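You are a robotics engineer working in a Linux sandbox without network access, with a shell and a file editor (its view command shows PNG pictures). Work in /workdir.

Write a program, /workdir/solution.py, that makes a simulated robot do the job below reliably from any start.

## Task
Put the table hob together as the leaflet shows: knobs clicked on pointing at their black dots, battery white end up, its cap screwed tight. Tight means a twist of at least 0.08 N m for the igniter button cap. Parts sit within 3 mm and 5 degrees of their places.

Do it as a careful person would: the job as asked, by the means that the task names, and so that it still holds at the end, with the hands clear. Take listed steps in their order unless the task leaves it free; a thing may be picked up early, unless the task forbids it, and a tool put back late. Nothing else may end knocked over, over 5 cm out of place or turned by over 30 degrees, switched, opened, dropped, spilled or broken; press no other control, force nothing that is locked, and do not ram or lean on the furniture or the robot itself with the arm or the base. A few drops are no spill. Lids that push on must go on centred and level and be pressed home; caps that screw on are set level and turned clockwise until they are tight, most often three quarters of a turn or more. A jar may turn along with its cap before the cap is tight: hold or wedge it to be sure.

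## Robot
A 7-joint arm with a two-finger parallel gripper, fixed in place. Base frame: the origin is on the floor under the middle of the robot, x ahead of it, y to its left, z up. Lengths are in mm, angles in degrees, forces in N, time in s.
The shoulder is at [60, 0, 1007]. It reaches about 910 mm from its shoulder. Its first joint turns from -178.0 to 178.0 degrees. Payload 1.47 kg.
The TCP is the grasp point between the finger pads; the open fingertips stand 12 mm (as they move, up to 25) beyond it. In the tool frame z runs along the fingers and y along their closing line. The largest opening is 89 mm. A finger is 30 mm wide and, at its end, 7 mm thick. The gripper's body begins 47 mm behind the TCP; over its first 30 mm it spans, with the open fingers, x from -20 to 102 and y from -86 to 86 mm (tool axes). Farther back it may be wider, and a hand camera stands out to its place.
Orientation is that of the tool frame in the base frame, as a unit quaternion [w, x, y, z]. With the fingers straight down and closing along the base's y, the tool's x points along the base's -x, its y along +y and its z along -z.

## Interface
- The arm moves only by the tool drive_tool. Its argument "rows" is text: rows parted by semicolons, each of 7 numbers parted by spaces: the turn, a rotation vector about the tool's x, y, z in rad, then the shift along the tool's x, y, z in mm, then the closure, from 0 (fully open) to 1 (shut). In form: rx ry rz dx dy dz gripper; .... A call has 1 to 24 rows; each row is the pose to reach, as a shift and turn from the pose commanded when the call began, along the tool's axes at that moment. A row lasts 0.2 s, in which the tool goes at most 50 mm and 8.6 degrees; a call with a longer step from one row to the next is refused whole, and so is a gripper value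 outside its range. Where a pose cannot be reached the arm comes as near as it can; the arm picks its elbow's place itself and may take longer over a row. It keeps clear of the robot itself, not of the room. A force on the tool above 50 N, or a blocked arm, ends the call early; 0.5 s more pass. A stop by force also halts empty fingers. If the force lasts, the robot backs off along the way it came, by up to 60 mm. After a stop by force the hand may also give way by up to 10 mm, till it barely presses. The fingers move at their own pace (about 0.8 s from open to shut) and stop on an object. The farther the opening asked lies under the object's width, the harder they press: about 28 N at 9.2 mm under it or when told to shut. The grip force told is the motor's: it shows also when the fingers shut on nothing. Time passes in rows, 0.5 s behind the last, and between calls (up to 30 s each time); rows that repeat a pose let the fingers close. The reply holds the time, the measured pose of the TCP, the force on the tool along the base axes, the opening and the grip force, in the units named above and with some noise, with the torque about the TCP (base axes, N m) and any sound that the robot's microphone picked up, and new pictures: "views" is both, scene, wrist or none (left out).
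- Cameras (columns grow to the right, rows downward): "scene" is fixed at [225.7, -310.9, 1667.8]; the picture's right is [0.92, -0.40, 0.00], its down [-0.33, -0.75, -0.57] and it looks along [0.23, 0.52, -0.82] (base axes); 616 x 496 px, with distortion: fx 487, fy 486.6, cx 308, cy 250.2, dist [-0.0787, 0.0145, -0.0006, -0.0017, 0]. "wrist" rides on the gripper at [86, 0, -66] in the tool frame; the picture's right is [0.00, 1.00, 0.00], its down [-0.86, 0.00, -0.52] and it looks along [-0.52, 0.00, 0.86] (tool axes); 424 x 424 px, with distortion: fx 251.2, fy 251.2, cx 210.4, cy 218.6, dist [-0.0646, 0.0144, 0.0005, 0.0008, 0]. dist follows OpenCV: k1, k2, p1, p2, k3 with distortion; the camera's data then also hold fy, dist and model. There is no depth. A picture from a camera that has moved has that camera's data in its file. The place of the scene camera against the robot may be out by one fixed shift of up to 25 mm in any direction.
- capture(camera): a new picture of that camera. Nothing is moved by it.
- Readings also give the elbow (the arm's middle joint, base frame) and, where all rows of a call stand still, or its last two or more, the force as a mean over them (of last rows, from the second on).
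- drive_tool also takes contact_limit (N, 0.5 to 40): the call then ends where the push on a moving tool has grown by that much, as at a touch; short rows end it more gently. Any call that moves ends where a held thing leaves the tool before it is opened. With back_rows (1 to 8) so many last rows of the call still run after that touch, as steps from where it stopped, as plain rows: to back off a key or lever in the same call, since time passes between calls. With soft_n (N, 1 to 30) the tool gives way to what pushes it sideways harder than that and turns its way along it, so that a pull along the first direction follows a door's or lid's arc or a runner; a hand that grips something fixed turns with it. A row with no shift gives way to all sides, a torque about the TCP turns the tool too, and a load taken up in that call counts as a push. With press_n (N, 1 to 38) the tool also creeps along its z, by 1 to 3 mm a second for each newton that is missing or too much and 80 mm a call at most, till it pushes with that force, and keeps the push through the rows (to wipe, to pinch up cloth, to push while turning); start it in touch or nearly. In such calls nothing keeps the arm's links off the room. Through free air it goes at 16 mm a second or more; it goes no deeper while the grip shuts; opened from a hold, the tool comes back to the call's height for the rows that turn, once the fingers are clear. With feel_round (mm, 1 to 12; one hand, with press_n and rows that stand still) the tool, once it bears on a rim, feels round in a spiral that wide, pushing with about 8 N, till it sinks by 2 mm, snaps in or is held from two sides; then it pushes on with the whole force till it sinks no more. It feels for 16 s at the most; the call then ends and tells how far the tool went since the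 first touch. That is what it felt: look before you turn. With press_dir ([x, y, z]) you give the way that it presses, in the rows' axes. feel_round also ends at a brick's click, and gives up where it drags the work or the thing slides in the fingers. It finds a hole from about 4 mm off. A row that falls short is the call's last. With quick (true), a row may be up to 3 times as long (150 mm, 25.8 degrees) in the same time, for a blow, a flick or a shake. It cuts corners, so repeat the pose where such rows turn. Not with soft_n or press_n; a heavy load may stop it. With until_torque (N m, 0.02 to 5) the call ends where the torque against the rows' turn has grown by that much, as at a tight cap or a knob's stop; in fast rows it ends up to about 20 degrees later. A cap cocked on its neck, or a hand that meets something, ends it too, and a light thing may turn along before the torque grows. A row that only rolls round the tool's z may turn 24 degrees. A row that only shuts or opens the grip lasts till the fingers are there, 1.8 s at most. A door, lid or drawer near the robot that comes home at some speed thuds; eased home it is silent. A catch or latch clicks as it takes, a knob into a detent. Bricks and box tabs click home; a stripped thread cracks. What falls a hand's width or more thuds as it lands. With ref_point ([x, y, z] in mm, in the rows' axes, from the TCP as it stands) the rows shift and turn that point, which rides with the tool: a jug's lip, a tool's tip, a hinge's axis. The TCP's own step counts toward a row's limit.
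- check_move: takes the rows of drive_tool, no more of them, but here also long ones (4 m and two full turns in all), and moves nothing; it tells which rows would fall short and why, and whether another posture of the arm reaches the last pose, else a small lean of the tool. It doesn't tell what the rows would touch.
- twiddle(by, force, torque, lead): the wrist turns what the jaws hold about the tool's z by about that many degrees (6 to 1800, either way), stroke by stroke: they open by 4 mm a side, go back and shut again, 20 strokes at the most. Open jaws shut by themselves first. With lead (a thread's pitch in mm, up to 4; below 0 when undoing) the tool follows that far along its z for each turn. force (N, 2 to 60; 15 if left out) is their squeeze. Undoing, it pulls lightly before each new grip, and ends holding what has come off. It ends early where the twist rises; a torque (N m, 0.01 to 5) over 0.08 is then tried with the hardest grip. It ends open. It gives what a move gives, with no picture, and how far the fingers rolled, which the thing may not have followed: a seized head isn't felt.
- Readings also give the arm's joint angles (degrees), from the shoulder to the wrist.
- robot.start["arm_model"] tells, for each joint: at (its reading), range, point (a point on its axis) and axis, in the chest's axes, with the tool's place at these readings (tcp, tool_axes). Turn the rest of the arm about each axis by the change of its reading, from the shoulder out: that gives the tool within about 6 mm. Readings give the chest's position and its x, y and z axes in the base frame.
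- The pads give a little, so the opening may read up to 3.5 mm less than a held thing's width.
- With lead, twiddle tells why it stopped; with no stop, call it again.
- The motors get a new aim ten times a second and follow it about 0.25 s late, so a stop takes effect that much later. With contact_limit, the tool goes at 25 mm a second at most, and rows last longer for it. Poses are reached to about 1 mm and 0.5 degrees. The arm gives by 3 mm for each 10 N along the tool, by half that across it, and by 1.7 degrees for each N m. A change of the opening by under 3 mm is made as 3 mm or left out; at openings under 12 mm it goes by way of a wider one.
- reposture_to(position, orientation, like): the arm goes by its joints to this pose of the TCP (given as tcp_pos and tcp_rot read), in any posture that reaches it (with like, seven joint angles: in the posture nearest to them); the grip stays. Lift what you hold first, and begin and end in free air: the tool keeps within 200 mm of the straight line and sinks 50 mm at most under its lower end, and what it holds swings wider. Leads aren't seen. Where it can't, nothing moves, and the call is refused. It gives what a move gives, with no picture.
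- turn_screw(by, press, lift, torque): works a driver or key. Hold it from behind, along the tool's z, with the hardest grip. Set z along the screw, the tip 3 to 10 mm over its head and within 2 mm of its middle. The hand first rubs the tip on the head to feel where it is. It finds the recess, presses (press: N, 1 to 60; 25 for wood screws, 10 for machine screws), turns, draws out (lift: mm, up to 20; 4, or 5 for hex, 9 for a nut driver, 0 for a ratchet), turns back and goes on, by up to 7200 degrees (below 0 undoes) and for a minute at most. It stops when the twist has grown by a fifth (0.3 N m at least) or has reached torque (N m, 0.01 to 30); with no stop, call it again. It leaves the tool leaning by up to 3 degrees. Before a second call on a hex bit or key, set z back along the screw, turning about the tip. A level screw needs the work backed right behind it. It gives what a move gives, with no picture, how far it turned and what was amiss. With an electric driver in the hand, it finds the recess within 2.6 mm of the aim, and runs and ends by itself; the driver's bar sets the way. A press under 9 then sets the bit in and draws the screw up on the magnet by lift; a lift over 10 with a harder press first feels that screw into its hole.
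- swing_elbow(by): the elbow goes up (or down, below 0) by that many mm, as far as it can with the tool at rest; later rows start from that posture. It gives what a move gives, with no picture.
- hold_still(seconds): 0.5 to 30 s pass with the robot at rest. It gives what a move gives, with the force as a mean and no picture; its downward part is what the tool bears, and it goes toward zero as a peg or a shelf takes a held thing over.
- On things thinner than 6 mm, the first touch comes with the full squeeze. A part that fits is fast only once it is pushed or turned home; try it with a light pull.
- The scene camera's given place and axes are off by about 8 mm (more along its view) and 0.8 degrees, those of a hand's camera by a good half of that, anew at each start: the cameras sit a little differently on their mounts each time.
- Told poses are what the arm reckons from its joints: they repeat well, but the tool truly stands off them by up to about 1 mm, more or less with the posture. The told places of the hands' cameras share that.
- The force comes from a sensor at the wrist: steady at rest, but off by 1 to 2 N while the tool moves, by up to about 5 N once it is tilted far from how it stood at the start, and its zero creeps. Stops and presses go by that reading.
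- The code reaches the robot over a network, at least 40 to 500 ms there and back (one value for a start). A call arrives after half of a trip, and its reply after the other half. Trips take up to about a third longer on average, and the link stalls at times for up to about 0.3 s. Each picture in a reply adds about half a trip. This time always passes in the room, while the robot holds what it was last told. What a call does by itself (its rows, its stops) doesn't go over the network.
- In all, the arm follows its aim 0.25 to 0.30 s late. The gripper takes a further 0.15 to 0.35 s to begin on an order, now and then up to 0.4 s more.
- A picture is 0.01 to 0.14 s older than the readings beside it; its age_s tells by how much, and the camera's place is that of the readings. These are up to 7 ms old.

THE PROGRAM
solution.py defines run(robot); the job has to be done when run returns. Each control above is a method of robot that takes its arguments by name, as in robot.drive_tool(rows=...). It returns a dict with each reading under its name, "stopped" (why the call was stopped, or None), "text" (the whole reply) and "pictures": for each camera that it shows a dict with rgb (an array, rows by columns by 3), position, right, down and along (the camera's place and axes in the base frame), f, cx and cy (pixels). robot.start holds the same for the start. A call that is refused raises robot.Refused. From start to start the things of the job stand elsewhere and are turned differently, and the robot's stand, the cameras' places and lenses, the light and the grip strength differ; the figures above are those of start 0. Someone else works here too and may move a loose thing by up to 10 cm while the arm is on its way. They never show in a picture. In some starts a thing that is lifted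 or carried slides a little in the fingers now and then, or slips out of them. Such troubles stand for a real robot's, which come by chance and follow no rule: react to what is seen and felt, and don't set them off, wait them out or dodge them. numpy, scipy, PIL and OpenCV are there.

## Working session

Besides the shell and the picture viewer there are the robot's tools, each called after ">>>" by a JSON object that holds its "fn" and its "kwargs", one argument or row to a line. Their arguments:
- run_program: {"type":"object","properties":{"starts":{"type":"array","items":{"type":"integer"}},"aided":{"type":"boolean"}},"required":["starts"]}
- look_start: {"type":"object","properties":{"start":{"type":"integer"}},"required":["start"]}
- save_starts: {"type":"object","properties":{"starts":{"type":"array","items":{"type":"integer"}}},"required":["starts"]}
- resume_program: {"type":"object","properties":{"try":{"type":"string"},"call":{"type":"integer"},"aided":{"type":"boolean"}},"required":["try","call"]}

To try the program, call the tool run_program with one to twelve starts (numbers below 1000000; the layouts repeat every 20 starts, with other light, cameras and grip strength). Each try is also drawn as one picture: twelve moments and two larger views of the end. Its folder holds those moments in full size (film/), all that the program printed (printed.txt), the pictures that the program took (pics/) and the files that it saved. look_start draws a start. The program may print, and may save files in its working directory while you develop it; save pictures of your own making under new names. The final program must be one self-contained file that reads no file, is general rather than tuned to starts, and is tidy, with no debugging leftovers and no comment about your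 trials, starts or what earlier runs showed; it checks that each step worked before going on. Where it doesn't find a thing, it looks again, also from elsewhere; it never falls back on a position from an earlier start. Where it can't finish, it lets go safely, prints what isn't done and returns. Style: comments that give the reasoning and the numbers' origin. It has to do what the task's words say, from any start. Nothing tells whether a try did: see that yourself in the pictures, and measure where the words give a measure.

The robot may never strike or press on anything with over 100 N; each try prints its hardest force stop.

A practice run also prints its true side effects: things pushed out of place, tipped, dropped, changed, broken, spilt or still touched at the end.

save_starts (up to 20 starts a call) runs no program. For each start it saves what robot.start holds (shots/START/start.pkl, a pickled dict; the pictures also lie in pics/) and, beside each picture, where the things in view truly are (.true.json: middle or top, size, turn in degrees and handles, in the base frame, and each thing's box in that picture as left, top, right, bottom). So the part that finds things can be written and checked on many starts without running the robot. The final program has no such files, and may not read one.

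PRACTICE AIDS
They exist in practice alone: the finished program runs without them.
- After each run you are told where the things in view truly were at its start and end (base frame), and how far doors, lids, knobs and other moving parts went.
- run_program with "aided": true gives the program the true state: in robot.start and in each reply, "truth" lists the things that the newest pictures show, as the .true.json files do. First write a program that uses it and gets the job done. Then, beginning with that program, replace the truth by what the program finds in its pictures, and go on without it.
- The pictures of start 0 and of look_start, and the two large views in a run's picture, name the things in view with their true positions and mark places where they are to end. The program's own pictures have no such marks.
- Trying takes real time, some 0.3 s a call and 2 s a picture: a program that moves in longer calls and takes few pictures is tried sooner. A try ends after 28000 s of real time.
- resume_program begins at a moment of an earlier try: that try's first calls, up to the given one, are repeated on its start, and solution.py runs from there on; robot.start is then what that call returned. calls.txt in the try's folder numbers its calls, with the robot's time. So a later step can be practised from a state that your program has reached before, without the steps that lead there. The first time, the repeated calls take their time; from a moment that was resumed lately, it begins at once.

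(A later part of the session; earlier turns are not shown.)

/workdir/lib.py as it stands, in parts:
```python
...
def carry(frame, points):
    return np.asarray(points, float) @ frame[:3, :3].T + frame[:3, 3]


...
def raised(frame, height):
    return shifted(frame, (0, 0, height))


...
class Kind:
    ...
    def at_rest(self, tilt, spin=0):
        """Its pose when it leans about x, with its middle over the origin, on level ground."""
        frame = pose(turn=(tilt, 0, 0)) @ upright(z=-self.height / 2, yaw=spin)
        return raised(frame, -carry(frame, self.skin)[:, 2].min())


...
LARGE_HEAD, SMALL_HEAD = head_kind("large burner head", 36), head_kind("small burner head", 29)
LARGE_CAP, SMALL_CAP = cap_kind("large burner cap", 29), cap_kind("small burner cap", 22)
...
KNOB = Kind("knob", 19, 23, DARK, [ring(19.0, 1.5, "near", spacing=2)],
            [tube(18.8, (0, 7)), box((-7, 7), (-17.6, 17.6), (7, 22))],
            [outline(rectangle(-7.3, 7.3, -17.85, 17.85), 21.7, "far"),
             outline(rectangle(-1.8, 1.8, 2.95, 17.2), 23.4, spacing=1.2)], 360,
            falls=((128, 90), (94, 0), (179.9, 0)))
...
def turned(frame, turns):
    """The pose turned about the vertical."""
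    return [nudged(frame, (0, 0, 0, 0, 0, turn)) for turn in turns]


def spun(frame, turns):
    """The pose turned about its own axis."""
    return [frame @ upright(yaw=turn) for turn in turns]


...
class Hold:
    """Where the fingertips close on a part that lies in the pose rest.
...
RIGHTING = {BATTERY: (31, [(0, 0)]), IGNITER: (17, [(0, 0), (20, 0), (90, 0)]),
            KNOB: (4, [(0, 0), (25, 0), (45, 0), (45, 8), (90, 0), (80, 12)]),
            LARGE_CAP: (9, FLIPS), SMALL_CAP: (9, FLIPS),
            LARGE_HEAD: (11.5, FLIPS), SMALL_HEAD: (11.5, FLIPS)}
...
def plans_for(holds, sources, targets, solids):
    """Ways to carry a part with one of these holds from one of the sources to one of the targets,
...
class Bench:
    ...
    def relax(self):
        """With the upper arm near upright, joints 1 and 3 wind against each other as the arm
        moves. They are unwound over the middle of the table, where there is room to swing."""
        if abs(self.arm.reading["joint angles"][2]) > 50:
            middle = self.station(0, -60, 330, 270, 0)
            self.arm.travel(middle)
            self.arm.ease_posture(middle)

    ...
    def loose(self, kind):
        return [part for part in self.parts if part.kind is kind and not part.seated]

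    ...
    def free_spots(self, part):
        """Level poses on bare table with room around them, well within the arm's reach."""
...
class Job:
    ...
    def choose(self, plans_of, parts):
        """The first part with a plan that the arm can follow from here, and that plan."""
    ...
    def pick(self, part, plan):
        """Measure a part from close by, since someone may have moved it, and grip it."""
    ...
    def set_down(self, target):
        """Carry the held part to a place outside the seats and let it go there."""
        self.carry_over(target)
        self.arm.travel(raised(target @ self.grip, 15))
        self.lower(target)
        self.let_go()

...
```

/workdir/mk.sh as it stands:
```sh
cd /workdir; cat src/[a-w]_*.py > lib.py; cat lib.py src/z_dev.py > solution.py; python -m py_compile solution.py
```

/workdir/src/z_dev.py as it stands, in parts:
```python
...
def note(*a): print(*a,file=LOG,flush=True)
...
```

```bash
cd /workdir && cat src/g_plan.py src/h_bench.py
```

```text
# ---------------------------------------------------------------------------------------------
# Choosing how to take hold of a part
# ---------------------------------------------------------------------------------------------

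class Hold:
    """Where the fingertips close on a part that lies in the pose rest.

    width: what lies between the pads. opening: how wide they come and go. yaws: the ways that
    the hand may face, best first. leans: the pitches to try, in this order.
    """

    def __init__(self, tips, width, opening, yaws=(0,), leans=(0, 8, 16), roll=0.0, rest=np.eye(4)):
        self.tips, self.width, self.opening = np.array(tips, float), width, opening
        self.yaws, self.leans, self.roll, self.rest = yaws, leans, roll, rest

    def grip(self, yaw, pitch):
        """The tool's pose in the part's frame. The lower corner of a pitched finger, 15 mm from
        its middle, keeps the tips' level and comes towards their place."""
        sine, cosine = np.sin(np.radians(pitch)), np.cos(np.radians(pitch))
        tips = self.tips + carry(upright(yaw=yaw), (15 * sine * cosine, 0, 15 * abs(sine)))
        tool = tool_pose(tips, yaw, pitch, self.roll * np.cos(np.radians(yaw)))
        return inverse(self.rest) @ tool @ pose((0, 0, -tip_reach(self.width)))


# Heads are taken by the crown, with the fingers at least 55 degrees away from the pin's notch,
# and best with the notch towards the camera.
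BESIDE_NOTCH = (107, 73, 125, 55, 90, 116, 64, 270, 253, 287, 235, 305)
HOLDS = {
    # The rim flares by 9.3 degrees; with the pads set along it the dish hangs level.
    DISH: Hold((0, 60.3, 4.5), 4, 18, (0, 180), roll=-9.3),
    LARGE_HEAD: Hold((0, 0, 14.5), 51.4, 66, BESIDE_NOTCH),
    SMALL_HEAD: Hold((0, 0, 14.5), 37.4, 52, BESIDE_NOTCH),
    LARGE_CAP: Hold((0, 0, 2), 58, 70),
    SMALL_CAP: Hold((0, 0, 2), 44, 56),
    # An arm is taken by its flat sides, with the leg in the grip too against swinging.
    SUPPORT: Hold((39, 39, 30), 6, 24, (45, 225), (0, 10, 20, 30, 38)),
    # The bar's flats set the knob's turn exactly.
    KNOB: Hold((0, 0, 9.5), 14.6, 30, (270, 90)),
    BATTERY: Hold((0, 0, 27), 14, 32),
    IGNITER: Hold((0, 0, 10), 30, 44),
}
# For toppled parts: the height on their axis at which they are widest or balance, and the ways to
# let them go, as a tilt and a height over the table. A part rights itself from a tilt at which
# its middle is still over its foot; one that is upside down may have to be laid on its side first.
# Flat ones can be turned by about 100 degrees before the hand camera would meet the table.
FLIPS = ((70, 0), (70, 8), (70, 16), (76, 16), (76, 26))
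RIGHTING = {BATTERY: (31, [(0, 0)]), IGNITER: (17, [(0, 0), (20, 0), (90, 0)]),
            KNOB: (4, [(0, 0), (25, 0), (45, 0), (45, 8), (90, 0), (80, 12)]),
            LARGE_CAP: (9, FLIPS), SMALL_CAP: (9, FLIPS),
            LARGE_HEAD: (11.5, FLIPS), SMALL_HEAD: (11.5, FLIPS)}


class Plan:
    """One carry: the hold, the tool's pose on the part, and the part's poses before and after."""

    def __init__(self, merit, hold, grip, source, target):
        self.merit, self.hold, self.grip, self.source, self.target = merit, hold, grip, source, target


def alike(kind, frame):
    """The poses that a part cannot be told apart in."""
    return spun(frame, range(0, 360, kind.period or 15))


def rating(tool, points, solids):
    """How good a tool pose is: mm of room for the hand there and on its way, less small charges
    for a wrist near its end or an arm near full stretch. None if out of reach or without room."""
    if not (in_reach(tool) and in_reach(raised(tool, 90))):
        return None
    placed, is_finger = carry(tool, points), points[:, 2] > -15
    if clearance(placed, solids, 1) < 0.5:
        return None
    # The fingertips are meant to come close to the ground, so their last 8 mm do not count.
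    placed[is_finger, 2] = np.maximum(placed[is_finger, 2], placed[is_finger, 2].min() + 8)
    room = clearance(np.vstack([placed, placed[is_finger] + 20 * UP]), solids, 10)
    # The wrist's housing fits into a ball of 65 mm.
    room = min(room, clearance(wrist_point(tool)[None], solids, 75) - 65)
    charges = 2 * (wrist_angle(tool) / 160) ** 4 + max(0, stretch(tool) - 590) / 15
    return room - charges if room > 0.5 else None


def plans_for(holds, sources, targets, solids):
    """Ways to carry a part with one of these holds from one of the sources to one of the targets,
    best first. A leaning hand is worked out only when the more upright ones do not serve."""
    waiting = []

    def best(places, hold, grip, count):
        rated = [(rating(place @ grip, hand_points(hold.opening), solids), place) for place in places]
        return sorted((entry for entry in rated if entry[0] is not None),
                      key=lambda entry: -entry[0])[:count]

    for lean in holds[0].leans:
        for hold, pitch in product(holds, {lean, -lean}):
            for rank, yaw in enumerate(hold.yaws):
                grip = hold.grip(yaw, pitch)
                starts = best(sources, hold, grip, 4)
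                for (a, source), (b, target) in product(starts, starts and best(targets, hold, grip, 2)):
                    merit = min(a, b) + 0.1 * (a + b) - lean / 4 - rank / 2
                    waiting.append(Plan(merit, hold, grip, source, target))
        waiting.sort(key=lambda plan: -plan.merit)
        while waiting and waiting[0].merit > 3 - lean / 4:
            yield waiting.pop(0)
    yield from waiting


def seating_plans(kind, frame, seat, solids):
    if not toppled(frame):
        yield from plans_for([HOLDS[kind]], alike(kind, frame), alike(kind, seat), solids)


def moving_plans(kind, frame, spots, solids):
    """Ways to bring an upright part that cannot go straight to its seat to one of the free spots.
    For that it may be taken from any side and with more lean; a knob then goes by its disc."""
    hold = Hold((0, 0, 1.5), 38, 50) if kind is KNOB else HOLDS[kind]
    holds = [Hold(hold.tips, hold.width, hold.opening, yaws, (0, 10, 20, 30, 40), hold.roll)
             for yaws in ([[yaw] for yaw in range(0, 360, 20)] if kind.period == 360 else [hold.yaws])]
    # Within 60 degrees of the spots' turn, which is the hob's, the wrist can take it on from there.
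    targets = [place for spot in spots for place in turned(spot, range(-60, 61, 30))]
    return plans_for(holds, alike(kind, frame), targets, solids)


def righting_plans(kind, frame, spots, solids):
    """Ways to set a toppled part on one of the free spots: upright if possible, else less tilted
    than it is, else only turned so that the leaning hand can get at it next time."""
    _, tilt, spin = Rotation.from_matrix(frame[:3, :3]).as_euler("ZXZ", degrees=True)
    sources, (waist, goals) = [frame], RIGHTING[kind]
    if tilt > 170:
        # Upside down it can be taken from any side, but a pad on a head's notch has no firm hold.
        tilt, spin = 179.9, 0
        sources = spun(frame, [turn for turn in range(0, 360, 15)
                               if not kind.period or abs(wrapped(turn, 180)) < 55])
    rest = kind.at_rest(tilt, spin)

    def hold_at(height, aside, width, yaws, leans):
        x, y, z = carry(rest, (0, 0, height))
        return Hold((x + aside, y, max(z - 9, 1.5)), width, width + 15, yaws, leans, rest=rest)

    def places(goal, height=0):
        return [raised(place @ kind.at_rest(goal, spin), height)
                for spot in spots for place in turned(spot, range(0, 360, 20))]

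    hold = hold_at(waist, 0, 2 * kind.radius, (90, 270), (0, 25, 32, 40, 47, 54, 58))
    for goal, height in goals:
        if goal < tilt - 20:
            yield from plans_for([hold], sources, places(goal, height), solids)
    # A cylinder that has rolled against something is taken end to end, by the pads' edges.
    holds = [hold_at(waist, 0, 2 * kind.radius, (90, 270), (0, 12, 24, 36))]
    if kind.painted and tilt < 100:
        holds += [hold_at(kind.height / 2, aside, kind.height, (0, 180), ()) for aside in (0, -10, 10)]
    targets = [place for place in places(tilt)
               if (rating(place @ hold.grip(270, -50), hand_points(hold.opening), solids) or 0) > 4]
    yield from plans_for(holds, sources, targets, solids)


def helping_plans(kind, frame, spots, solids):
    if not toppled(frame):
        return moving_plans(kind, frame, spots, solids)
    return righting_plans(kind, frame, spots, solids) if kind in RIGHTING else ()

# ---------------------------------------------------------------------------------------------
# What stands on the table, and the hand's ways above it
# ---------------------------------------------------------------------------------------------

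class Part:
    def __init__(self, kind, frame):
        self.kind, self.pose, self.seated = kind, frame, False
        self.span = np.hypot(kind.radius, kind.height / 2)

    @property
    def middle(self):
        return carry(self.pose, (0, 0, self.kind.height / 2))

    @property
    def solids(self):
        return moved_solids(self.pose, self.kind.solids)


KIT = {DISH: 2, LARGE_HEAD: 1, SMALL_HEAD: 1, LARGE_CAP: 1, SMALL_CAP: 1, SUPPORT: 2, KNOB: 2,
       BATTERY: 1, IGNITER: 1}
# Camera places (x, y, height, yaw) in the hob's frame. They show the table on three sides of the
# hob at least twice over, and the hob itself from near and far and with the hand turned both ways.
STATIONS = ((-200, 0, 360, 340), (-200, -170, 360, 0), (30, -190, 300, 0), (20, -30, 250, 0),
            (0, -100, 280, 270), (-20, -30, 250, 180), (-30, -190, 300, 180),
            (220, -170, 360, 180), (250, 0, 360, 190))
TABLE = box((-900, 900), (-400, 400), (-50, 0))
# The TCP's height over the table while the empty hand travels.
CRUISE = 215.0


class Bench:
    """The hob, the parts and the obstacles, as the hand camera last showed them."""

    def __init__(self, arm):
        self.arm, self.parts = arm, []
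        self.hob = self.gain = self.atlas = None
        self.sides, self.strangers, self.scenery = (-400.0, 400.0), [], []
        # The atlas's cells that showed table, or one of the parts, at the start.
        self.table_cells = True

    def local(self, frame):
        return inverse(self.hob) @ frame

    def hiding(self, part=None):
        """The solids that can hide a part from the camera."""
        return (moved_solids(self.hob, HOB_SOLIDS)
                + [solid for other in self.parts if other is not part for solid in other.solids])

    def obstacles(self, part):
        """The solids that the hand keeps clear of."""
        return self.hiding(part) + moved_solids(self.hob, [*self.scenery, *self.strangers])

    def station(self, x, y, height, yaw, pitch=-25):
        return drawn_in(camera_over(carry(self.hob, (x, y, 0)), height, yaw_of(self.hob) + yaw, pitch))

    def relax(self):
        """With the upper arm near upright, joints 1 and 3 wind against each other as the arm
        moves. They are unwound over the middle of the table, where there is room to swing."""
        if abs(self.arm.reading["joint angles"][2]) > 50:
            middle = self.station(0, -60, 330, 270, 0)
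            self.arm.travel(middle)
            self.arm.ease_posture(middle)

    def route(self, start, goal, height):
        """A level way at a height over the table, from above one tool pose to above another. The
        hand turns only where its camera and wrist, which stand out by 200 mm or, when it leans,
        by up to 310 mm, pass clear of walls and leaflet."""
        ends = [drawn_in(raised(tool, self.hob[2, 3] + height - tool[2, 3])) for tool in (start, goal)]
        span = max(200, *(60 + 290 * np.hypot(*tool[:2, 2]) for tool in ends))
        way = ends[:1]
        for tool in ends:
            x, y = self.local(tool)[:2, 3]
            inner = np.clip(x, self.sides[0] + span, self.sides[1] - span), min(y, 260 - span)
            way.append(drawn_in(shifted(tool, self.hob[:3, :3] @ (inner[0] - x, inner[1] - y, 0))))
        return way + ends[1:]

    def fly(self, goal, height):
        self.arm.travel(*self.route(self.arm.aim, goal, height))

    def least_height(self, goal, points, part):
        """The height at which these points of the tool frame just pass over all that is on the
        route to the goal."""
        start, *way = self.route(self.arm.aim, goal, CRUISE)
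        swept = np.vstack([carry(tool, points) for tool in self.arm.path(way, start, 15)])
        # Loose parts may have been moved, so one is reckoned with anywhere on the table.
        room = swept[:, 2].min() - self.hob[2, 3] - SUPPORT.height
        for solid in self.hiding(part) + moved_solids(self.hob, self.strangers):
            over = solid.distance(np.c_[swept[:, :2], 0 * swept[:, 2] + solid.frame[2, 3]]) < 10
            room = min(room, swept[over, 2].min(initial=np.inf) - solid.skin(30)[:, 2].max())
        return CRUISE - room

    def stand_off(self, tool, least, opening):
        """The nearest pose, least mm or more above this one, at which the hand has room to open
        wide for a picture, and how wide. Beside a wall that may be no more than it is now."""
        solids = self.obstacles(None)
        for wide in (FULL_OPENING, (FULL_OPENING + opening) / 2):
            points = carry(tool, hand_points(wide))
            for height in least + np.arange(0, 90, 10):
                if clearance(points + height * UP, solids) > 6:
                    return raised(tool, height), wide
        return raised(tool, least), opening

    def find_hob(self):
        """Find the hob's colour with the scene camera, or else with the hand camera from above
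        several places; then find its edges in a picture from right above it."""
        arm, picture = self.arm, self.arm.robot.start["pictures"]["scene"]
        self.hob = rough_hob(View(picture, np.eye(4)), TABLE_GUESS)
        for direction in (0, -45, 45, 0):
            if self.hob is None:
                point = carry(upright(yaw=direction), (520, 0, TABLE_GUESS))
                arm.travel(camera_over(point, 450, direction + 180))
                self.hob = rough_hob(arm.look(), TABLE_GUESS)
            if self.hob is not None:
                arm.travel(self.station(0, 10, 420, 270, -CAMERA_TILT))
                if abs(arm.reading["joint angles"][2]) > 30:
                    arm.ease_posture(arm.aim)
                view = arm.look()
                self.hob, share = exact_hob(view, self.hob)
                if share > 0.5:
                    return view
                self.hob = rough_hob(view, TABLE_GUESS)
        raise Trouble("the hob was not found")

    def tour(self, shift=0):
        """Pictures from all stations; a shift gives other viewpoints for a second look."""
        views = []
        for x, y, height, yaw in STATIONS:
            if yaw == 270:
                self.relax()
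            self.arm.travel(self.station(x, y + shift, height, yaw + shift / 3))
            views.append(self.arm.look())
        return views

    def survey(self):
        """Find the hob, measure the camera's mounting on it and find the parts."""
        self.arm.set_opening(FULL_OPENING)
        views = [self.find_hob()]
        for shift in (0, -40):
            views += self.tour(shift)
            self.hob, self.arm.mount, share = calibrate(views, self.hob, self.arm.mount)
            if share > 0.6:
                self.gain = grey_gain(views[0], self.hob)
                self.find_parts(views)
                return self.map_room()
        raise Trouble("the pictures of the hob do not agree")

    def look_again(self, shift, hints):
        """Find all loose parts anew."""
        self.arm.set_opening(FULL_OPENING)
        self.fly(self.station(*STATIONS[4]), CRUISE)
        self.find_parts(self.tour(shift), hints)

    def loose(self, kind):
        return [part for part in self.parts if part.kind is kind and not part.seated]

    def missing(self):
        return [kind for kind, count in KIT.items()
                if sum(part.kind is kind for part in self.parts) < count]

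    def find_parts(self, views, hints=()):
        """Replace the loose parts by those that the pictures show. What does not stand on the
        table has fallen: it is looked for where the hints say, on the hob, toppled and tilted."""
        hints = [*hints, *((part.kind, part.pose) for part in self.parts if not part.seated)]
        self.parts = [part for part in self.parts if part.seated]
        self.atlas = Atlas(views, self.gain, self.hob, 0, (-480, 540), (-380, 210))
        self.atlas.open = self.table_cells
        self.claim(views, match_standing, 0.78, [
            (merit, kind, frame) for kind in self.missing()
            for merit, frame in self.atlas.likely_places(kind, np.eye(4), KIT[kind] + 4)])
        if self.missing():
            top = Atlas(views, self.gain, self.hob, HOB_TOP, (-200, 200), (-140, 140))
            guesses = [(0.7, kind, frame) for kind, frame in hints if kind in self.missing()]
            for kind, atlas in [(kind, atlas) for kind in self.missing() for atlas in (self.atlas, top)]:
                for rest in ((0, 0), (12, 0), (24, 0), (38, 0), *kind.falls):
                    places = atlas.likely_places(kind, kind.at_rest(*rest), 12)
                    guesses += [(merit, kind, frame) for merit, frame in places
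                                if not self.taken(kind, frame)][:2]
            self.claim(views, match_fallen, 0.55, guesses)

    def claim(self, views, match, least, guesses):
        """Check guesses by their edges, and take the best that are still free."""
        found, hiding = [], self.hiding()
        for merit, kind, frame in guesses:
            frame, share = match(best_views(views, kind, frame, 3), kind, frame, hiding)
            found.append((share + merit / 2, share, kind, frame))
        for score, share, kind, frame in sorted(found, key=lambda entry: -entry[0]):
            if match is match_fallen and kind in self.missing(): note("fallen", kind.name, round(score, 2), round(share, 2), self.local(frame)[:3, 3].round(), round(tilt_of(frame)))
            if share > least and kind in self.missing() and not self.taken(kind, frame):
                self.parts.append(Part(kind, frame))

    def taken(self, kind, frame):
        """Would a part in this pose lie largely within a known one?"""
        points = carry(frame, kind.skin)
        return any(np.mean(np.min([solid.distance(points) for solid in part.solids], 0) < 3) > 0.6
                   or np.linalg.norm(part.middle - Part(kind, frame).middle) < 9
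                   for part in self.parts
                   if not part.seated and apart(part.pose, frame) < part.kind.radius + kind.radius + 20)

    def map_room(self):
        """The table's ends, the leaflet, and things on the table that belong to some other job."""
        atlas = self.atlas
        places, bare = atlas.points[0], atlas.bare()
        columns = places[0, bare.mean(0) > 0.1, 0]
        self.sides = (columns.min() - atlas.CELL, columns.max() + atlas.CELL)
        front = places[bare.mean(1) > 0.3, 0, 1].min()
        strange = atlas.filled[1] > 0.5
        for part in self.parts:
            strange &= np.linalg.norm(carry(self.hob, places) - part.middle, axis=-1) > part.span + 15
        self.table_cells = ~strange
        strange &= HOB_SOLIDS[0].distance(places) > 6
        labels, count = ndimage.label(ndimage.binary_opening(strange, np.ones((4, 4))))
        patches = [places[labels == k + 1][:, :2].astype(np.float32) for k in range(count)]
        # Patches of over 45 mm radius are the floor, the wall and papers. Heights are not known.
        self.strangers = [tube(radius + 3, (0, 45), 0, centre)
                          for centre, radius in map(cv2.minEnclosingCircle, patches)
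                          if radius < 45 and centre[1] > front]
        # The leaflet's white foot lies behind the hob. It is 420 mm wide and leans by 29 degrees.
        white = ndimage.binary_opening(atlas.filled[0] > 0.8, np.ones((2, 8)))
        foot = places[white & (places[..., 1] > HOB_HALF[1] + 5) & (np.abs(places[..., 0]) < 350)]
        low, high = (foot.min(0), foot.max(0)) if len(foot) > 300 else ((-300, 115), (300, 115))
        leaflet = box((low[0] - 8, high[0] + 8), (0, 200), (-100, 330))
        # A wall may stand at either end of the table.
        self.scenery = [TABLE, leaflet.moved(pose((0, low[1] - 5, 0), (-27, 0, 0)))] + [
            box((side, side + np.sign(side) * 200), (-900, 900), (-100, 900)) for side in self.sides]
        note("ROOM", self.sides, len(self.strangers), np.round(low), np.round(high), len(foot))

    def free_spots(self, part):
        """Level poses on bare table with room around them, well within the arm's reach."""
        places = self.atlas.points[0] * (1, 1, 0)
        way = np.linalg.norm(carry(self.hob, places) - part.middle, axis=-1)
        bare = (self.atlas.bare() | (way < part.span + 6)) & self.table_cells
        room = ndimage.distance_transform_edt(bare) * self.atlas.CELL - part.span
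        away = np.linalg.norm((carry(self.hob, places) - SHOULDER)[..., :2], axis=-1)
        merit = np.minimum(room, 50) - np.abs(away - 440) / 12 - way / 30
        merit[(room < 10) | (np.abs(places[..., 0]) > 360)] = -1000
        merit -= np.maximum(self.sides[0] + 150 - places[..., 0], 0)
        spots = []
        while len(spots) < 5 and merit.max() > -500:
            best = places.reshape(-1, 3)[merit.argmax()]
            spots.append(self.hob @ upright(*best))
            merit[np.linalg.norm(places - best, axis=-1) < 70] = -1000
        return spots
```

```bash
cd /workdir && cat src/i_job.py src/z_dev.py; cat f.sh lg.sh sm.py ed.py
```

```text
# ---------------------------------------------------------------------------------------------
# The job
# ---------------------------------------------------------------------------------------------

class Step:
    """A part and its place on the hob.

    height: of its foot when it is home. short: how far above that it is let go, pushed or screwed
    on. entry: how far above that again it can first touch. on: the sort of part that centres it.
    """

    def __init__(self, words, kind, centre, height, entry, short=0.0, on=None):
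        self.words, self.kind, self.entry, self.short, self.on = words, kind, entry, short, on
        self.seat = upright(*centre, height)


# The leaflet's order. Heights are those of parts that were felt home.
STEPS = (
    Step("left drip dish", DISH, LARGE, HOB_TOP, 25),
    Step("right drip dish", DISH, SMALL, HOB_TOP, 25),
    Step("large burner head", LARGE_HEAD, LARGE, 67.3, 11),
    Step("small burner head", SMALL_HEAD, SMALL, 67.3, 11),
    Step("large burner cap", LARGE_CAP, LARGE, 86.9, 7, on=LARGE_HEAD),
    Step("small burner cap", SMALL_CAP, SMALL, 86.9, 7, on=SMALL_HEAD),
    Step("left pan support", SUPPORT, LARGE, HOB_TOP, 15, on=DISH),
    Step("right pan support", SUPPORT, SMALL, HOB_TOP, 15, on=DISH),
    Step("left knob", KNOB, STEMS[0], 65, 12, 1.4),
    Step("right knob", KNOB, STEMS[1], 65, 12, 1.4),
    # The fingers stop above the well's rim, and the battery slides down the rest of the well.
    Step("battery", BATTERY, WELL, 39.5, 21, 14),
    Step("igniter button cap", IGNITER, WELL, 65, 19, 6),
)
# A slip, a part that has to be stood up again and one that someone moves each take an attempt.
ATTEMPTS = 10


def misfit_of(kind, frame, seat):
    """How far a part lies from its seat: mm aside, mm too high, degrees of lean and of turn."""
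    turn = wrapped(yaw_of(frame) - yaw_of(seat), kind.period) if kind.period else 0.0
    return apart(frame, seat), frame[2, 3] - seat[2, 3], tilt_of(frame), abs(turn)


def is_home(kind, frame, seat):
    """The task allows 3 mm and 5 degrees; the margin is for the camera's own error."""
    aside, high, lean, turn = misfit_of(kind, frame, seat)
    return aside < 2.4 and high < 2.4 and lean < 4 and turn < 4


def headroom(kind):
    """The gap kept under a carried part: it may slide 6 mm in the fingers, or sag by 10 degrees."""
    return 11 + kind.radius / 5


class Job:
    def __init__(self, robot):
        self.arm = Arm(robot)
        self.bench = Bench(self.arm)
        # The part in the hand, the plan that it was taken by, and the tool's pose on it.
        self.held = self.plan = self.grip = None
        # The steps that are done, with part and seat; tool poses at which the fingers were blocked.
        self.done, self.blocked = {}, []

    # ----- Taking hold -----

    def choose(self, plans_of, parts):
        """The first part with a plan that the arm can follow from here, and that plan."""
        bench = self.bench
        for part in parts:
            for plan in islice(plans_of(part, bench.obstacles(part)), 40):
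                start, end = plan.source @ plan.grip, plan.target @ plan.grip
                if any(np.abs(difference(start, tool)).max() < 7 for tool in self.blocked):
                    continue
                if self.arm.can_pass([*bench.route(self.arm.aim, start, CRUISE), start,
                                      *bench.route(start, end, CRUISE), end]):
                    note("plan", round(plan.merit, 1), [(round(wrist_angle(t)), round(tilt_of(t @ FINGERS_DOWN)), round(stretch(t))) for t in (start, end)], round(tilt_of(plan.source)), round(tilt_of(plan.target)))
                    return part, plan
        return None, None

    def pick(self, part, plan):
        """Measure a part from close by, since someone may have moved it, and grip it."""
        arm, bench, hold = self.arm, self.bench, plan.hold
        self.plan, part.pose, tool = plan, plan.source, plan.source @ plan.grip
        # From 60 mm the part is large in the picture and lies near its middle.
        above, opening = bench.stand_off(tool, 60, hold.opening)
        arm.set_opening(opening)
        bench.fly(tool, max(CRUISE, above[2, 3] - bench.hob[2, 3]))
        arm.travel(above)
        views, hiding = [arm.look()], bench.hiding(part)
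        frame, share = match_near(views, part.kind, part.pose, hiding)
        note("look", difference(part.pose, frame).round(1)[[0, 1, 5]], round(share, 2), round(above[2, 3] - tool[2, 3]), round(opening))
        if share < 0.5:
            raise Trouble("it is not where it was seen")
        if part.kind is KNOB and find_spin(views, KNOB, frame, (0, 180), hiding)[:3, 0] @ frame[:3, 0] < 0:
            raise Trouble("its stripe points the other way")
        part.pose = plan.source = frame
        tool = frame @ plan.grip
        arm.set_opening(hold.opening)
        arm.travel(raised(tool, above[2, 3] - tool[2, 3]))
        if arm.move(tool, stride=5, contact_limit=5) and arm.pose[2, 3] > tool[2, 3] + 2:
            self.blocked.append(tool)
            raise Trouble("the fingers met something on their way down")
        arm.set_opening(0)
        note("gripped", arm.opening, round(wrapped(heading(arm.pose) - yaw_of(part.pose))), round(tilt_of(arm.pose @ FINGERS_DOWN)))
        if not self.has_grip() or arm.opening > hold.width + 4:
            raise Trouble(f"the fingers closed to {arm.opening:.0f} mm, not on the part")
        self.held, self.grip = part, inverse(part.pose) @ arm.pose

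    def has_grip(self):
        """The pads give, so the opening reads up to 3.5 mm less than a part's width."""
        return self.arm.opening > max(self.plan.hold.width - 4, 1)

    def check_grip(self):
        """Measure how the held part sits in the fingers now; returns the picture."""
        part, view = self.held, self.arm.look()
        if not self.has_grip():
            raise Trouble("it slipped out of the fingers")
        grip, share = match_held(view, part.kind, self.grip, self.bench.hiding(part))
        note("held", difference(view.tool @ inverse(self.grip), view.tool @ inverse(grip)).round(1), round(share, 2))
        if share > 0.5:
            self.grip = grip
        part.pose = self.arm.pose @ inverse(self.grip)
        return view

    def carry_over(self, target):
        """Take the held part over the target, no higher than it has to go."""
        bench, kind, tool = self.bench, self.held.kind, target @ self.grip
        points = np.vstack([carry(inverse(self.grip), kind.skin),
                            hand_points(self.arm.opening)[::3]])
        height = bench.least_height(tool, points, self.held)
        note("carry", round(height))
        bench.fly(tool, height + headroom(kind))

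    # ----- Setting down -----

    def seat_in(self, view, seat):
        """Where a seat lies by the hob's edges in this very picture. Against a part in the same
        picture, the errors of the arm and of the camera drop out."""
        bench = self.bench
        hiding = [solid for part in bench.parts for solid in part.solids]
        hob, share = fit([view], HOB_EDGES, bench.hob, (1, 1, 0, 0, 0, 0.05), HOB_SOLIDS, hiding,
                         (3, 2, 1.5))
        note("hob", difference(bench.hob, hob).round(1)[:2], round(share, 2))
        return hob @ bench.local(seat) if share > 0.55 else seat

    def aim_at(self, seat, height):
        """Hold the part level at a height over its seat; returns the seat as seen from there."""
        arm, seen = self.arm, seat
        for _ in range(3):
            arm.travel(raised(seen @ self.grip, height))
            seen = self.seat_in(self.check_grip(), seat)
            error = difference(arm.pose, raised(seen @ self.grip, height))
            if np.linalg.norm(error[:3]) < 2 and np.linalg.norm(error[3:]) < 2:
                break
        arm.travel(raised(seen @ self.grip, height))
        return seen

    def lower(self, seat):
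        """Go down till the part bears; did it get as low as the seat? A touch on a chamfer stops
        the arm too, so it goes on for as long as it still sinks."""
        arm, goal = self.arm, seat @ self.grip
        for _ in range(4):
            before = arm.pose[2, 3]
            stopped = arm.move(raised(goal, -3), stride=2.5, contact_limit=4)
            note("lower", round(arm.pose[2, 3] - goal[2, 3], 1), arm.reading["ft_force"], bool(stopped))
            if stopped and "left the tool" in stopped:
                raise Trouble("it slipped out of the fingers")
            if arm.pose[2, 3] < goal[2, 3] + 1.2:
                return True
            if not stopped or arm.pose[2, 3] > before - 0.7:
                break
        return False

    def settles(self, seat):
        """Lower the part into its seat. Where it bears early, it may have slid in the fingers."""
        if self.lower(seat):
            self.held.pose = self.arm.pose @ inverse(self.grip)
            return True
        self.check_grip()
        note("set", np.round(misfit_of(self.held.kind, self.held.pose, seat), 1))
        return is_home(self.held.kind, self.held.pose, seat)

    def insert(self, step, seat):
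        """Set the held part into its seat. Where it catches, a small part feels round for it; a
        wide one, which that would lever out of the fingers, is aimed anew."""
        arm, height = self.arm, step.entry + headroom(step.kind)
        for _ in range(3):
            seen = self.aim_at(seat, height)
            if self.settles(seen):
                return
            if step.kind.radius < 50:
                arm.drive([arm.aim] * 3, press_n=8, feel_round=3)
                note("feel", arm.reading["text"][:0], arm.reading["stopped"])
                if self.settles(seen):
                    return
            arm.travel(raised(arm.aim, seen[2, 3] + height - self.held.pose[2, 3]))
        raise Trouble("it does not go into its place")

    def set_down(self, target):
        """Carry the held part to a place outside the seats and let it go there."""
        self.carry_over(target)
        self.arm.travel(raised(target @ self.grip, 15))
        self.lower(target)
        self.let_go()

    def click_on(self):
        """Push the held knob down its stem, harder each time, till it is heard to snap."""
        for force in (22, 30, 38, None):
            if "snap" in self.arm.heard or "click" in self.arm.heard:
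                return
            if force:
                self.arm.move(raised(self.arm.aim, -22), stride=2.5, contact_limit=force)
                note("push", force, self.arm.reading["ft_force"])
        raise Trouble("it does not click on")

    def screw_tight(self, cap, seat):
        """Screw the cap down in strokes of three quarters of a turn, with a light push.

        The thread's pitch is 2 mm and it runs for three turns. Asked for 6 mm under the cap's
        width, the fingers slip at about 0.35 N m, so they cannot strip it.
        """
        arm, foot = self.arm, levelled(cap.pose)
        for _ in range(9):
            arm.set_opening(HOLDS[IGNITER].opening)
            self.held = None
            start = tool_pose(carry(foot, (0, 0, 13 + tip_reach(30))), bearing(foot) + 180 + 135)
            arm.travel(raised(start, arm.aim[2, 3] - start[2, 3]), start)
            arm.set_opening(24)
            start = arm.aim
            stopped = arm.drive([start @ upright(yaw=11.25 * k) for k in range(1, 25)],
                                press_n=5, until_torque=0.15)
            stroke = (heading(start) - heading(arm.pose) + 10) % 360 - 10
            foot[2, 3] = max(foot[2, 3] - stroke / 180, seat[2, 3])
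            note("stroke", round(stroke), round(arm.pose[2, 3] - start[2, 3], 1), arm.reading["wrist_torque"][2], arm.opening, bool(stopped))
            if stopped and self.twist_holds():
                return
        raise Trouble("it does not get tight")

    def twist_holds(self):
        """Turn on in small steps. The cap is tight once it bears twice the 0.08 N m asked for
        while the hand stands still; single readings scatter by 0.04 N m."""
        arm = self.arm
        for _ in range(10):
            arm.drive([arm.aim @ upright(yaw=2)] * 2)
            twists = [arm.reading["wrist_torque"][2]]
            while twists[-1] > 0.12 and len(twists) < 3:
                arm.drive([arm.aim])
                twists.append(arm.reading["wrist_torque"][2])
            note("twist", twists)
            if len(twists) == 3 and np.mean(twists) > 0.16:
                return True
        return False

    def let_go(self):
        """Open just enough, rise till the fingers are clear of everything, and open wide."""
        arm, bench = self.arm, self.bench
        if self.plan and arm.opening < self.plan.hold.opening:
            arm.set_opening(self.plan.hold.opening)
        self.held = None
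        least = max(bench.hob[2, 3] + 165 - arm.aim[2, 3], 0)
        above, opening = bench.stand_off(arm.aim, least, arm.opening)
        arm.travel(drawn_in(above))
        arm.set_opening(opening)

    # ----- Checking -----

    def sits_in(self, view, part, seat):
        """Does this picture show the part level in its seat?"""
        kind, hiding = part.kind, self.bench.hiding(part)
        seen = self.seat_in(view, seat)
        guess = upright(*part.pose[:2, 3], seat[2, 3], yaw_of(part.pose))
        turn = 3 * shows_turn([view], kind, guess, hiding)
        frame, share = fit([view], kind.edges, guess, (2, 2, 0.1, 0, 0, turn), kind.solids, hiding)
        note("confirm", np.round(misfit_of(kind, frame, seen), 1)[[0, 3]], round(share, 2), turn)
        if share < 0.55 or not is_home(kind, frame, seen):
            return False
        part.pose = seat @ inverse(seen) @ frame
        return True

    def seen_in(self, part, seat):
        """Look at a part from above, from several sides if need be; is it in its seat?"""
        bench = self.bench
        for yaw in (290, 200):
            bench.fly(bench.station(*bench.local(seat)[:2, 3], 280, yaw, -15), CRUISE)
            if self.sits_in(self.arm.look(), part, seat):
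                return True
        return False

    def review(self):
        """The steps whose parts are no longer seen in their places. The battery is shut in."""
        bench, views = self.bench, []
        for x, yaw in ((-70, 290), (80, 250)):
            bench.fly(bench.station(x, -60, 300, yaw, -15), CRUISE)
            views.append(self.arm.look())
        return [step for step, (part, seat) in self.done.items() if part.kind is not BATTERY
                and not any(self.sits_in(view, part, seat) for view in best_views(views, part.kind, seat, 2))
                and not self.seen_in(part, seat)]

    # ----- One step of the leaflet -----

    def seat_of(self, step):
        seat = self.bench.hob @ step.seat
        for part in self.bench.parts:
            if part.seated and part.kind is step.on and apart(part.pose, seat) < 5:
                # Half way there lies within both the play on that part and the task's 3 mm.
                seat[:2, 3] = (seat[:2, 3] + part.pose[:2, 3]) / 2
        return seat

    def attempt(self, step):
        """Returns the part once it is in its seat, or None if it had to be laid better first."""
        arm, bench, kind, seat = self.arm, self.bench, step.kind, self.seat_of(step)
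        parts = sorted(bench.loose(kind), key=lambda part: apart(part.pose, seat))
        if not parts:
            raise Trouble("it was not found")
        bench.relax()
        # An earlier attempt may have left it there. The igniter's cap may then have caught its
        # thread and must not be pulled; a knob is put on anew, since only its click tells.
        if kind is IGNITER and is_home(kind, parts[0].pose, raised(seat, step.short)):
            bench.fly(tool_pose(seat[:3, 3], bearing(seat) + 180 + 135), CRUISE)
            return self.finish(step, parts[0], seat)
        if kind is not KNOB and is_home(kind, parts[0].pose, seat) and self.seen_in(parts[0], seat):
            return parts[0]
        part, plan = self.choose(
            lambda part, solids: seating_plans(kind, part.pose, seat, solids), parts)
        if plan:
            self.pick(part, plan)
            self.carry_over(plan.target)
            arm.heard = ""
            self.insert(step, raised(plan.target, step.short))
            return self.finish(step, part, plan.target)
        part, plan = self.choose(
            lambda part, solids: helping_plans(kind, part.pose, bench.free_spots(part), solids), parts)
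        if not plan:
            raise Trouble("the hand cannot take it as it lies")
        self.pick(part, plan)
        self.set_down(plan.target)
        return None

    def finish(self, step, part, seat):
        """Make a part that was set into its seat fast, let it go and look at it."""
        if part.kind is KNOB:
            self.click_on()
        if part.kind is IGNITER:
            self.screw_tight(part, seat)
        part.pose = raised(part.pose, seat[2, 3] - part.pose[2, 3])
        self.let_go()
        # What has clicked on or got tight is not pulled off again; the last review judges it.
        if (self.sits_in(self.arm.look(), part, seat) or self.seen_in(part, seat)
                or part.kind in (KNOB, IGNITER)):
            return part
        raise Trouble("it is not seen in its place")

    def get_clear(self):
        """After a trouble: put a held part back where it came from, and lift the open hand."""
        if self.held and self.has_grip():
            try:
                return self.set_down(self.plan.source)
            except Trouble as trouble:
                print(f"While putting it back: {trouble}")
        return self.let_go()

    def complete(self, step, fresh=True):
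        """Try a step till it is done. Unless all is as last seen, it begins with a look round."""
        bench = self.bench
        for attempt in range(ATTEMPTS):
            note("STEP", step.words, attempt, self.arm.reading["time_s"])
            try:
                if attempt or not fresh:
                    self.get_clear()
                    bench.look_again(-40 * (attempt % 3 == 2), [(step.kind, self.seat_of(step))])
                part = self.attempt(step)
                if part:
                    part.seated, self.done[step] = True, (part, self.seat_of(step))
                    return True
            except (Trouble, self.arm.robot.Refused) as trouble:
                print(f"{step.words}: {trouble}")
        self.get_clear()
        return False

    def assemble(self):
        self.bench.survey()
        if all(self.complete(step) for step in STEPS):
            note("STEP review 0 0")
            for step in self.review():
                self.done.pop(step)[0].seated = False
                # The other parts are covered or fast by now; a support can still be set right.
                if step.kind is SUPPORT:
                    self.complete(step, fresh=False)
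        self.bench.fly(self.bench.station(0, -60, 330, 270, 0), CRUISE + 50)


def run(robot):
    job = Job(robot)
    try:
        job.assemble()
    except (Trouble, robot.Refused) as trouble:
        print(f"Stopped: {trouble}")
    left = [step.words for step in STEPS if step not in job.done]
    print("Not done: " + ", ".join(left) if left else "The hob is together.")

import pickle
LOG=open('log.txt','w')
def note(*a): print(*a,file=LOG,flush=True)
_print=print
def print(*a,**k):
    _print(*a,**k)
    if 'file' not in k: _print('!!',*a,file=LOG,flush=True)
_look=Arm.look; _n=[0]
def _l(self):
    picture=self.robot.capture(camera="wrist")["pictures"]["wrist"]; _n[0]+=1
    import sys; tag=sys._getframe(1).f_code.co_name
    pickle.dump(dict(pic=picture,w=self.opening,mount=self.mount),open(f'{_n[0]:03d}_{tag}.pkl','wb'))
    if tag not in('tour',): _print(f'[{_n[0]}]',end=' ',file=LOG)
    return View(picture,self.mount,self.opening)
Arm.look=_l
_fp=Bench.find_parts
def _f(self,views,hints=()):
    _fp(self,views,hints)
    note('PARTS',_n[0],'hob',self.hob[:3,3].round(1),round(yaw_of(self.hob),1),'mount',difference(np.eye(4),self.arm.mount).round(1),'sides',self.sides,'strangers',len(self.strangers),'missing',[k.name for k in self.missing()])
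    note('   ',[(p.kind.name[:7],*self.local(p.pose)[:3,3].round().astype(int).tolist(),round(tilt_of(p.pose))) for p in self.parts if not p.seated])
    pickle.dump((self.hob,self.arm.mount,self.gain,[(p.kind.name,p.pose,p.seated) for p in self.parts]),open(f'state{_n[0]:03d}.pk','wb'))
Bench.find_parts=_f

import time as _t, collections as _c
class _Proxy:
    def __init__(s,r): s._r=r; s.start=r.start; s.Refused=r.Refused; s.T=_c.Counter(); s.N=_c.Counter()
    def __getattr__(s,k):
        def f(**a):
            t=_t.time()
            try:
                r=getattr(s._r,k)(**a)
                if r.get('heard'): note('HEARD',r['heard'],r['time_s'])
                if r.get('stopped') and 'left the tool' in r['stopped']: note('SLIP at',r['tcp_pos'],r['time_s'])
                return r
            finally: s.T[k]+=_t.time()-t; s.N[k]+=1
        return f
_run=run
def run(robot):
    p=_Proxy(robot); t=_t.time(); c=_t.process_time()
    try: _run(p)
    finally: note('WALL',round(_t.time()-t),'cpu',round(_t.process_time()-c),{k:(p.N[k],round(v)) for k,v in p.T.items()},_t.strftime('%H:%M:%S'))

import os as _os, re as _re
_m=_re.search(r'start(\d+)',_os.getcwd()); _S=int(_m.group(1)) if _m else -1
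note('CWD',_os.getcwd(),_S)
_rng=np.random.default_rng(abs(_S))
_DROPS={1:[BATTERY,IGNITER,KNOB],2:[DISH,SUPPORT,LARGE_CAP,KNOB],3:[LARGE_HEAD,SMALL_HEAD,SMALL_CAP,IGNITER]}.get(_S//1000,[])[:]
_co=Job.carry_over
def _c2(self,target):
    k=self.held.kind
    if k in _DROPS and self.bench.local(target)[2,3]>30:
        _DROPS.remove(k); fly=self.bench.fly; arm=self.arm
        def f(goal,height):
            self.bench.fly=fly
            way=self.bench.route(arm.aim,goal,height); P=arm.path(way,arm.aim,40); n=len(arm.path(way[:1],arm.aim,40)); i=min(max(n+int(_rng.integers(-3,3)),1),len(P)-1)
            P=P[:i+4][:24]; R=arm.rows(P).split('; '); c=1-self.plan.hold.opening/FULL_OPENING
            R=[r if j<i else r.rsplit(' ',1)[0]+f' {c:.3f}' for j,r in enumerate(R)]
            arm.call('drive_tool',rows='; '.join(R)); note('DROP',k.name,i,n); arm.set_opening(0); raise Trouble('forced drop')
        self.bench.fly=f
    return _co(self,target)
Job.carry_over=_c2
sh lg.sh "$@" | sed 's/hob \[[-0-9. ]*\] -\?[0-9.]* mount[^;]*strangers [0-9]*//g; s/hob \[[-0-9. ]*\] [0-9.]*;//g; s/; \[([^;]*;/;/g; s/lower \([-0-9.]*\) \[[^]]*\]/lower \1/g' | cut -c1-${W:-700}
# usage: lg.sh run [from-regex [to-regex]]
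cut -c1-200 runs/$1/log.txt | sed -n "/${2:-.}/,/${3:-^WALL}/p" | tr '\n' ';' | sed 's/;STEP/\nSTEP/g; s/  */ /g; s/\[ /[/g; s/ \]/]/g; s/-0\. /0 /g; s/0\. /0 /g; s/np.float64//g'; echo
import sys,re,glob
# prints only what is out of the ordinary in each run's log
for run in sorted(sum((glob.glob('runs/'+a+'*') for a in sys.argv[1:]),[]),key=lambda r:(r.split('_')[0],int(r.split('start')[1]))):
    log=open(run+'/log.txt').read(); out=[]
    for blk in log.split('STEP ')[1:]:
        L=blk.split('\n'); odd=[]
        for l in L[1:]:
            l=re.sub(r' +',' ',l).replace('[ ','[').replace(' ]',']').strip(); n=re.match(r'(\[\d+\] )?',l).group(); m=l[len(n):]; v=[float(x) for x in re.findall(r'-?\d+\.?\d*',m)]
            k=m.split(' ')[0]
            if k=='!!' and 'together' not in m and 'Not done' not in m or k in('SLIP','short','feel','set','DROP','turn') or k=='HEARD' and 'snap' not in m: odd.append(l[:70])
            elif k=='look' and (v[3]<0.72 or max(map(abs,v[:3]))>2): odd.append(l)
            elif k=='held' and (v[6]<0.6 or max(map(abs,v[:6]))>2.5): odd.append(l)
            elif k=='confirm' and (v[2]<0.6 or v[0]>1.7 or v[1]>2): odd.append(l)
            elif k=='gripped' and v[2]>12: odd.append(l)
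            elif k=='push' and v[0]>30: odd.append(l)
            elif k=='PARTS' and 'missing []' not in m: odd.append(m[m.index('missing'):])
        if odd: out.append('  '+L[0]+': '+'; '.join(odd))
    tw=re.findall(r'twist (\[.*\])',log); st=re.findall(r'stroke (\d+)',log)
    print(run[5:],'OK' if 'together' in log else 'FAIL',re.findall(r'WALL (\d+ cpu \d+)',log),'strokes',sum(map(int,st)),len(tw),tw[-1:]); print('\n'.join(out))
def sub(f,a,b):
    f='src/'+f+'.py'; s=open(f).read(); assert s.count(a)==1,(f,a,s.count(a)); open(f,'w').write(s.replace(a,b))
def between(f,a,b,new):
    f='src/'+f+'.py'; s=open(f).read(); i=s.index(a); j=s.index(b,i) if b else len(s); open(f,'w').write(s[:i]+new+s[j:])
```

```bash
cd /workdir && cat >> src/z_dev.py <<'EOF'

_FLIP={4:[LARGE_HEAD,SMALL_CAP],5:[SMALL_HEAD,LARGE_CAP,KNOB]}.get(_S//1000,[])[:]
_at=Job.attempt
def _a2(self,step):
    k=step.kind
    if k not in _FLIP: return _at(self,step)
    _FLIP.remove(k); bench=self.bench; bench.relax()
    def plans(part,solids):
        spots=bench.free_spots(part); sp=90*(k is KNOB); rest=k.at_rest(0,sp); x,y,z=carry(rest,(0,0,RIGHTING[k][0]))
        hold=Hold((x,y,max(z-9,1.5)),2*k.radius,2*k.radius+15,(90,270),(25,32,40,47,54,58),rest=rest)
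        src=spun(part.pose,[0] if k.period else range(0,360,15))
        for goal,h in ((118,16),(112,22),(106,26)):
            yield from plans_for([hold],src,[raised(p@k.at_rest(goal,sp),h) for s in spots for p in turned(s,range(0,360,20))],solids)
    part,plan=self.choose(plans,bench.loose(k))
    note('DROP flip',k.name,bool(plan))
    if not plan: return _at(self,step)
    self.pick(part,plan); self.set_down(plan.target)
Job.attempt=_a2
EOF
sh mk.sh
```

```text
(no output)
```

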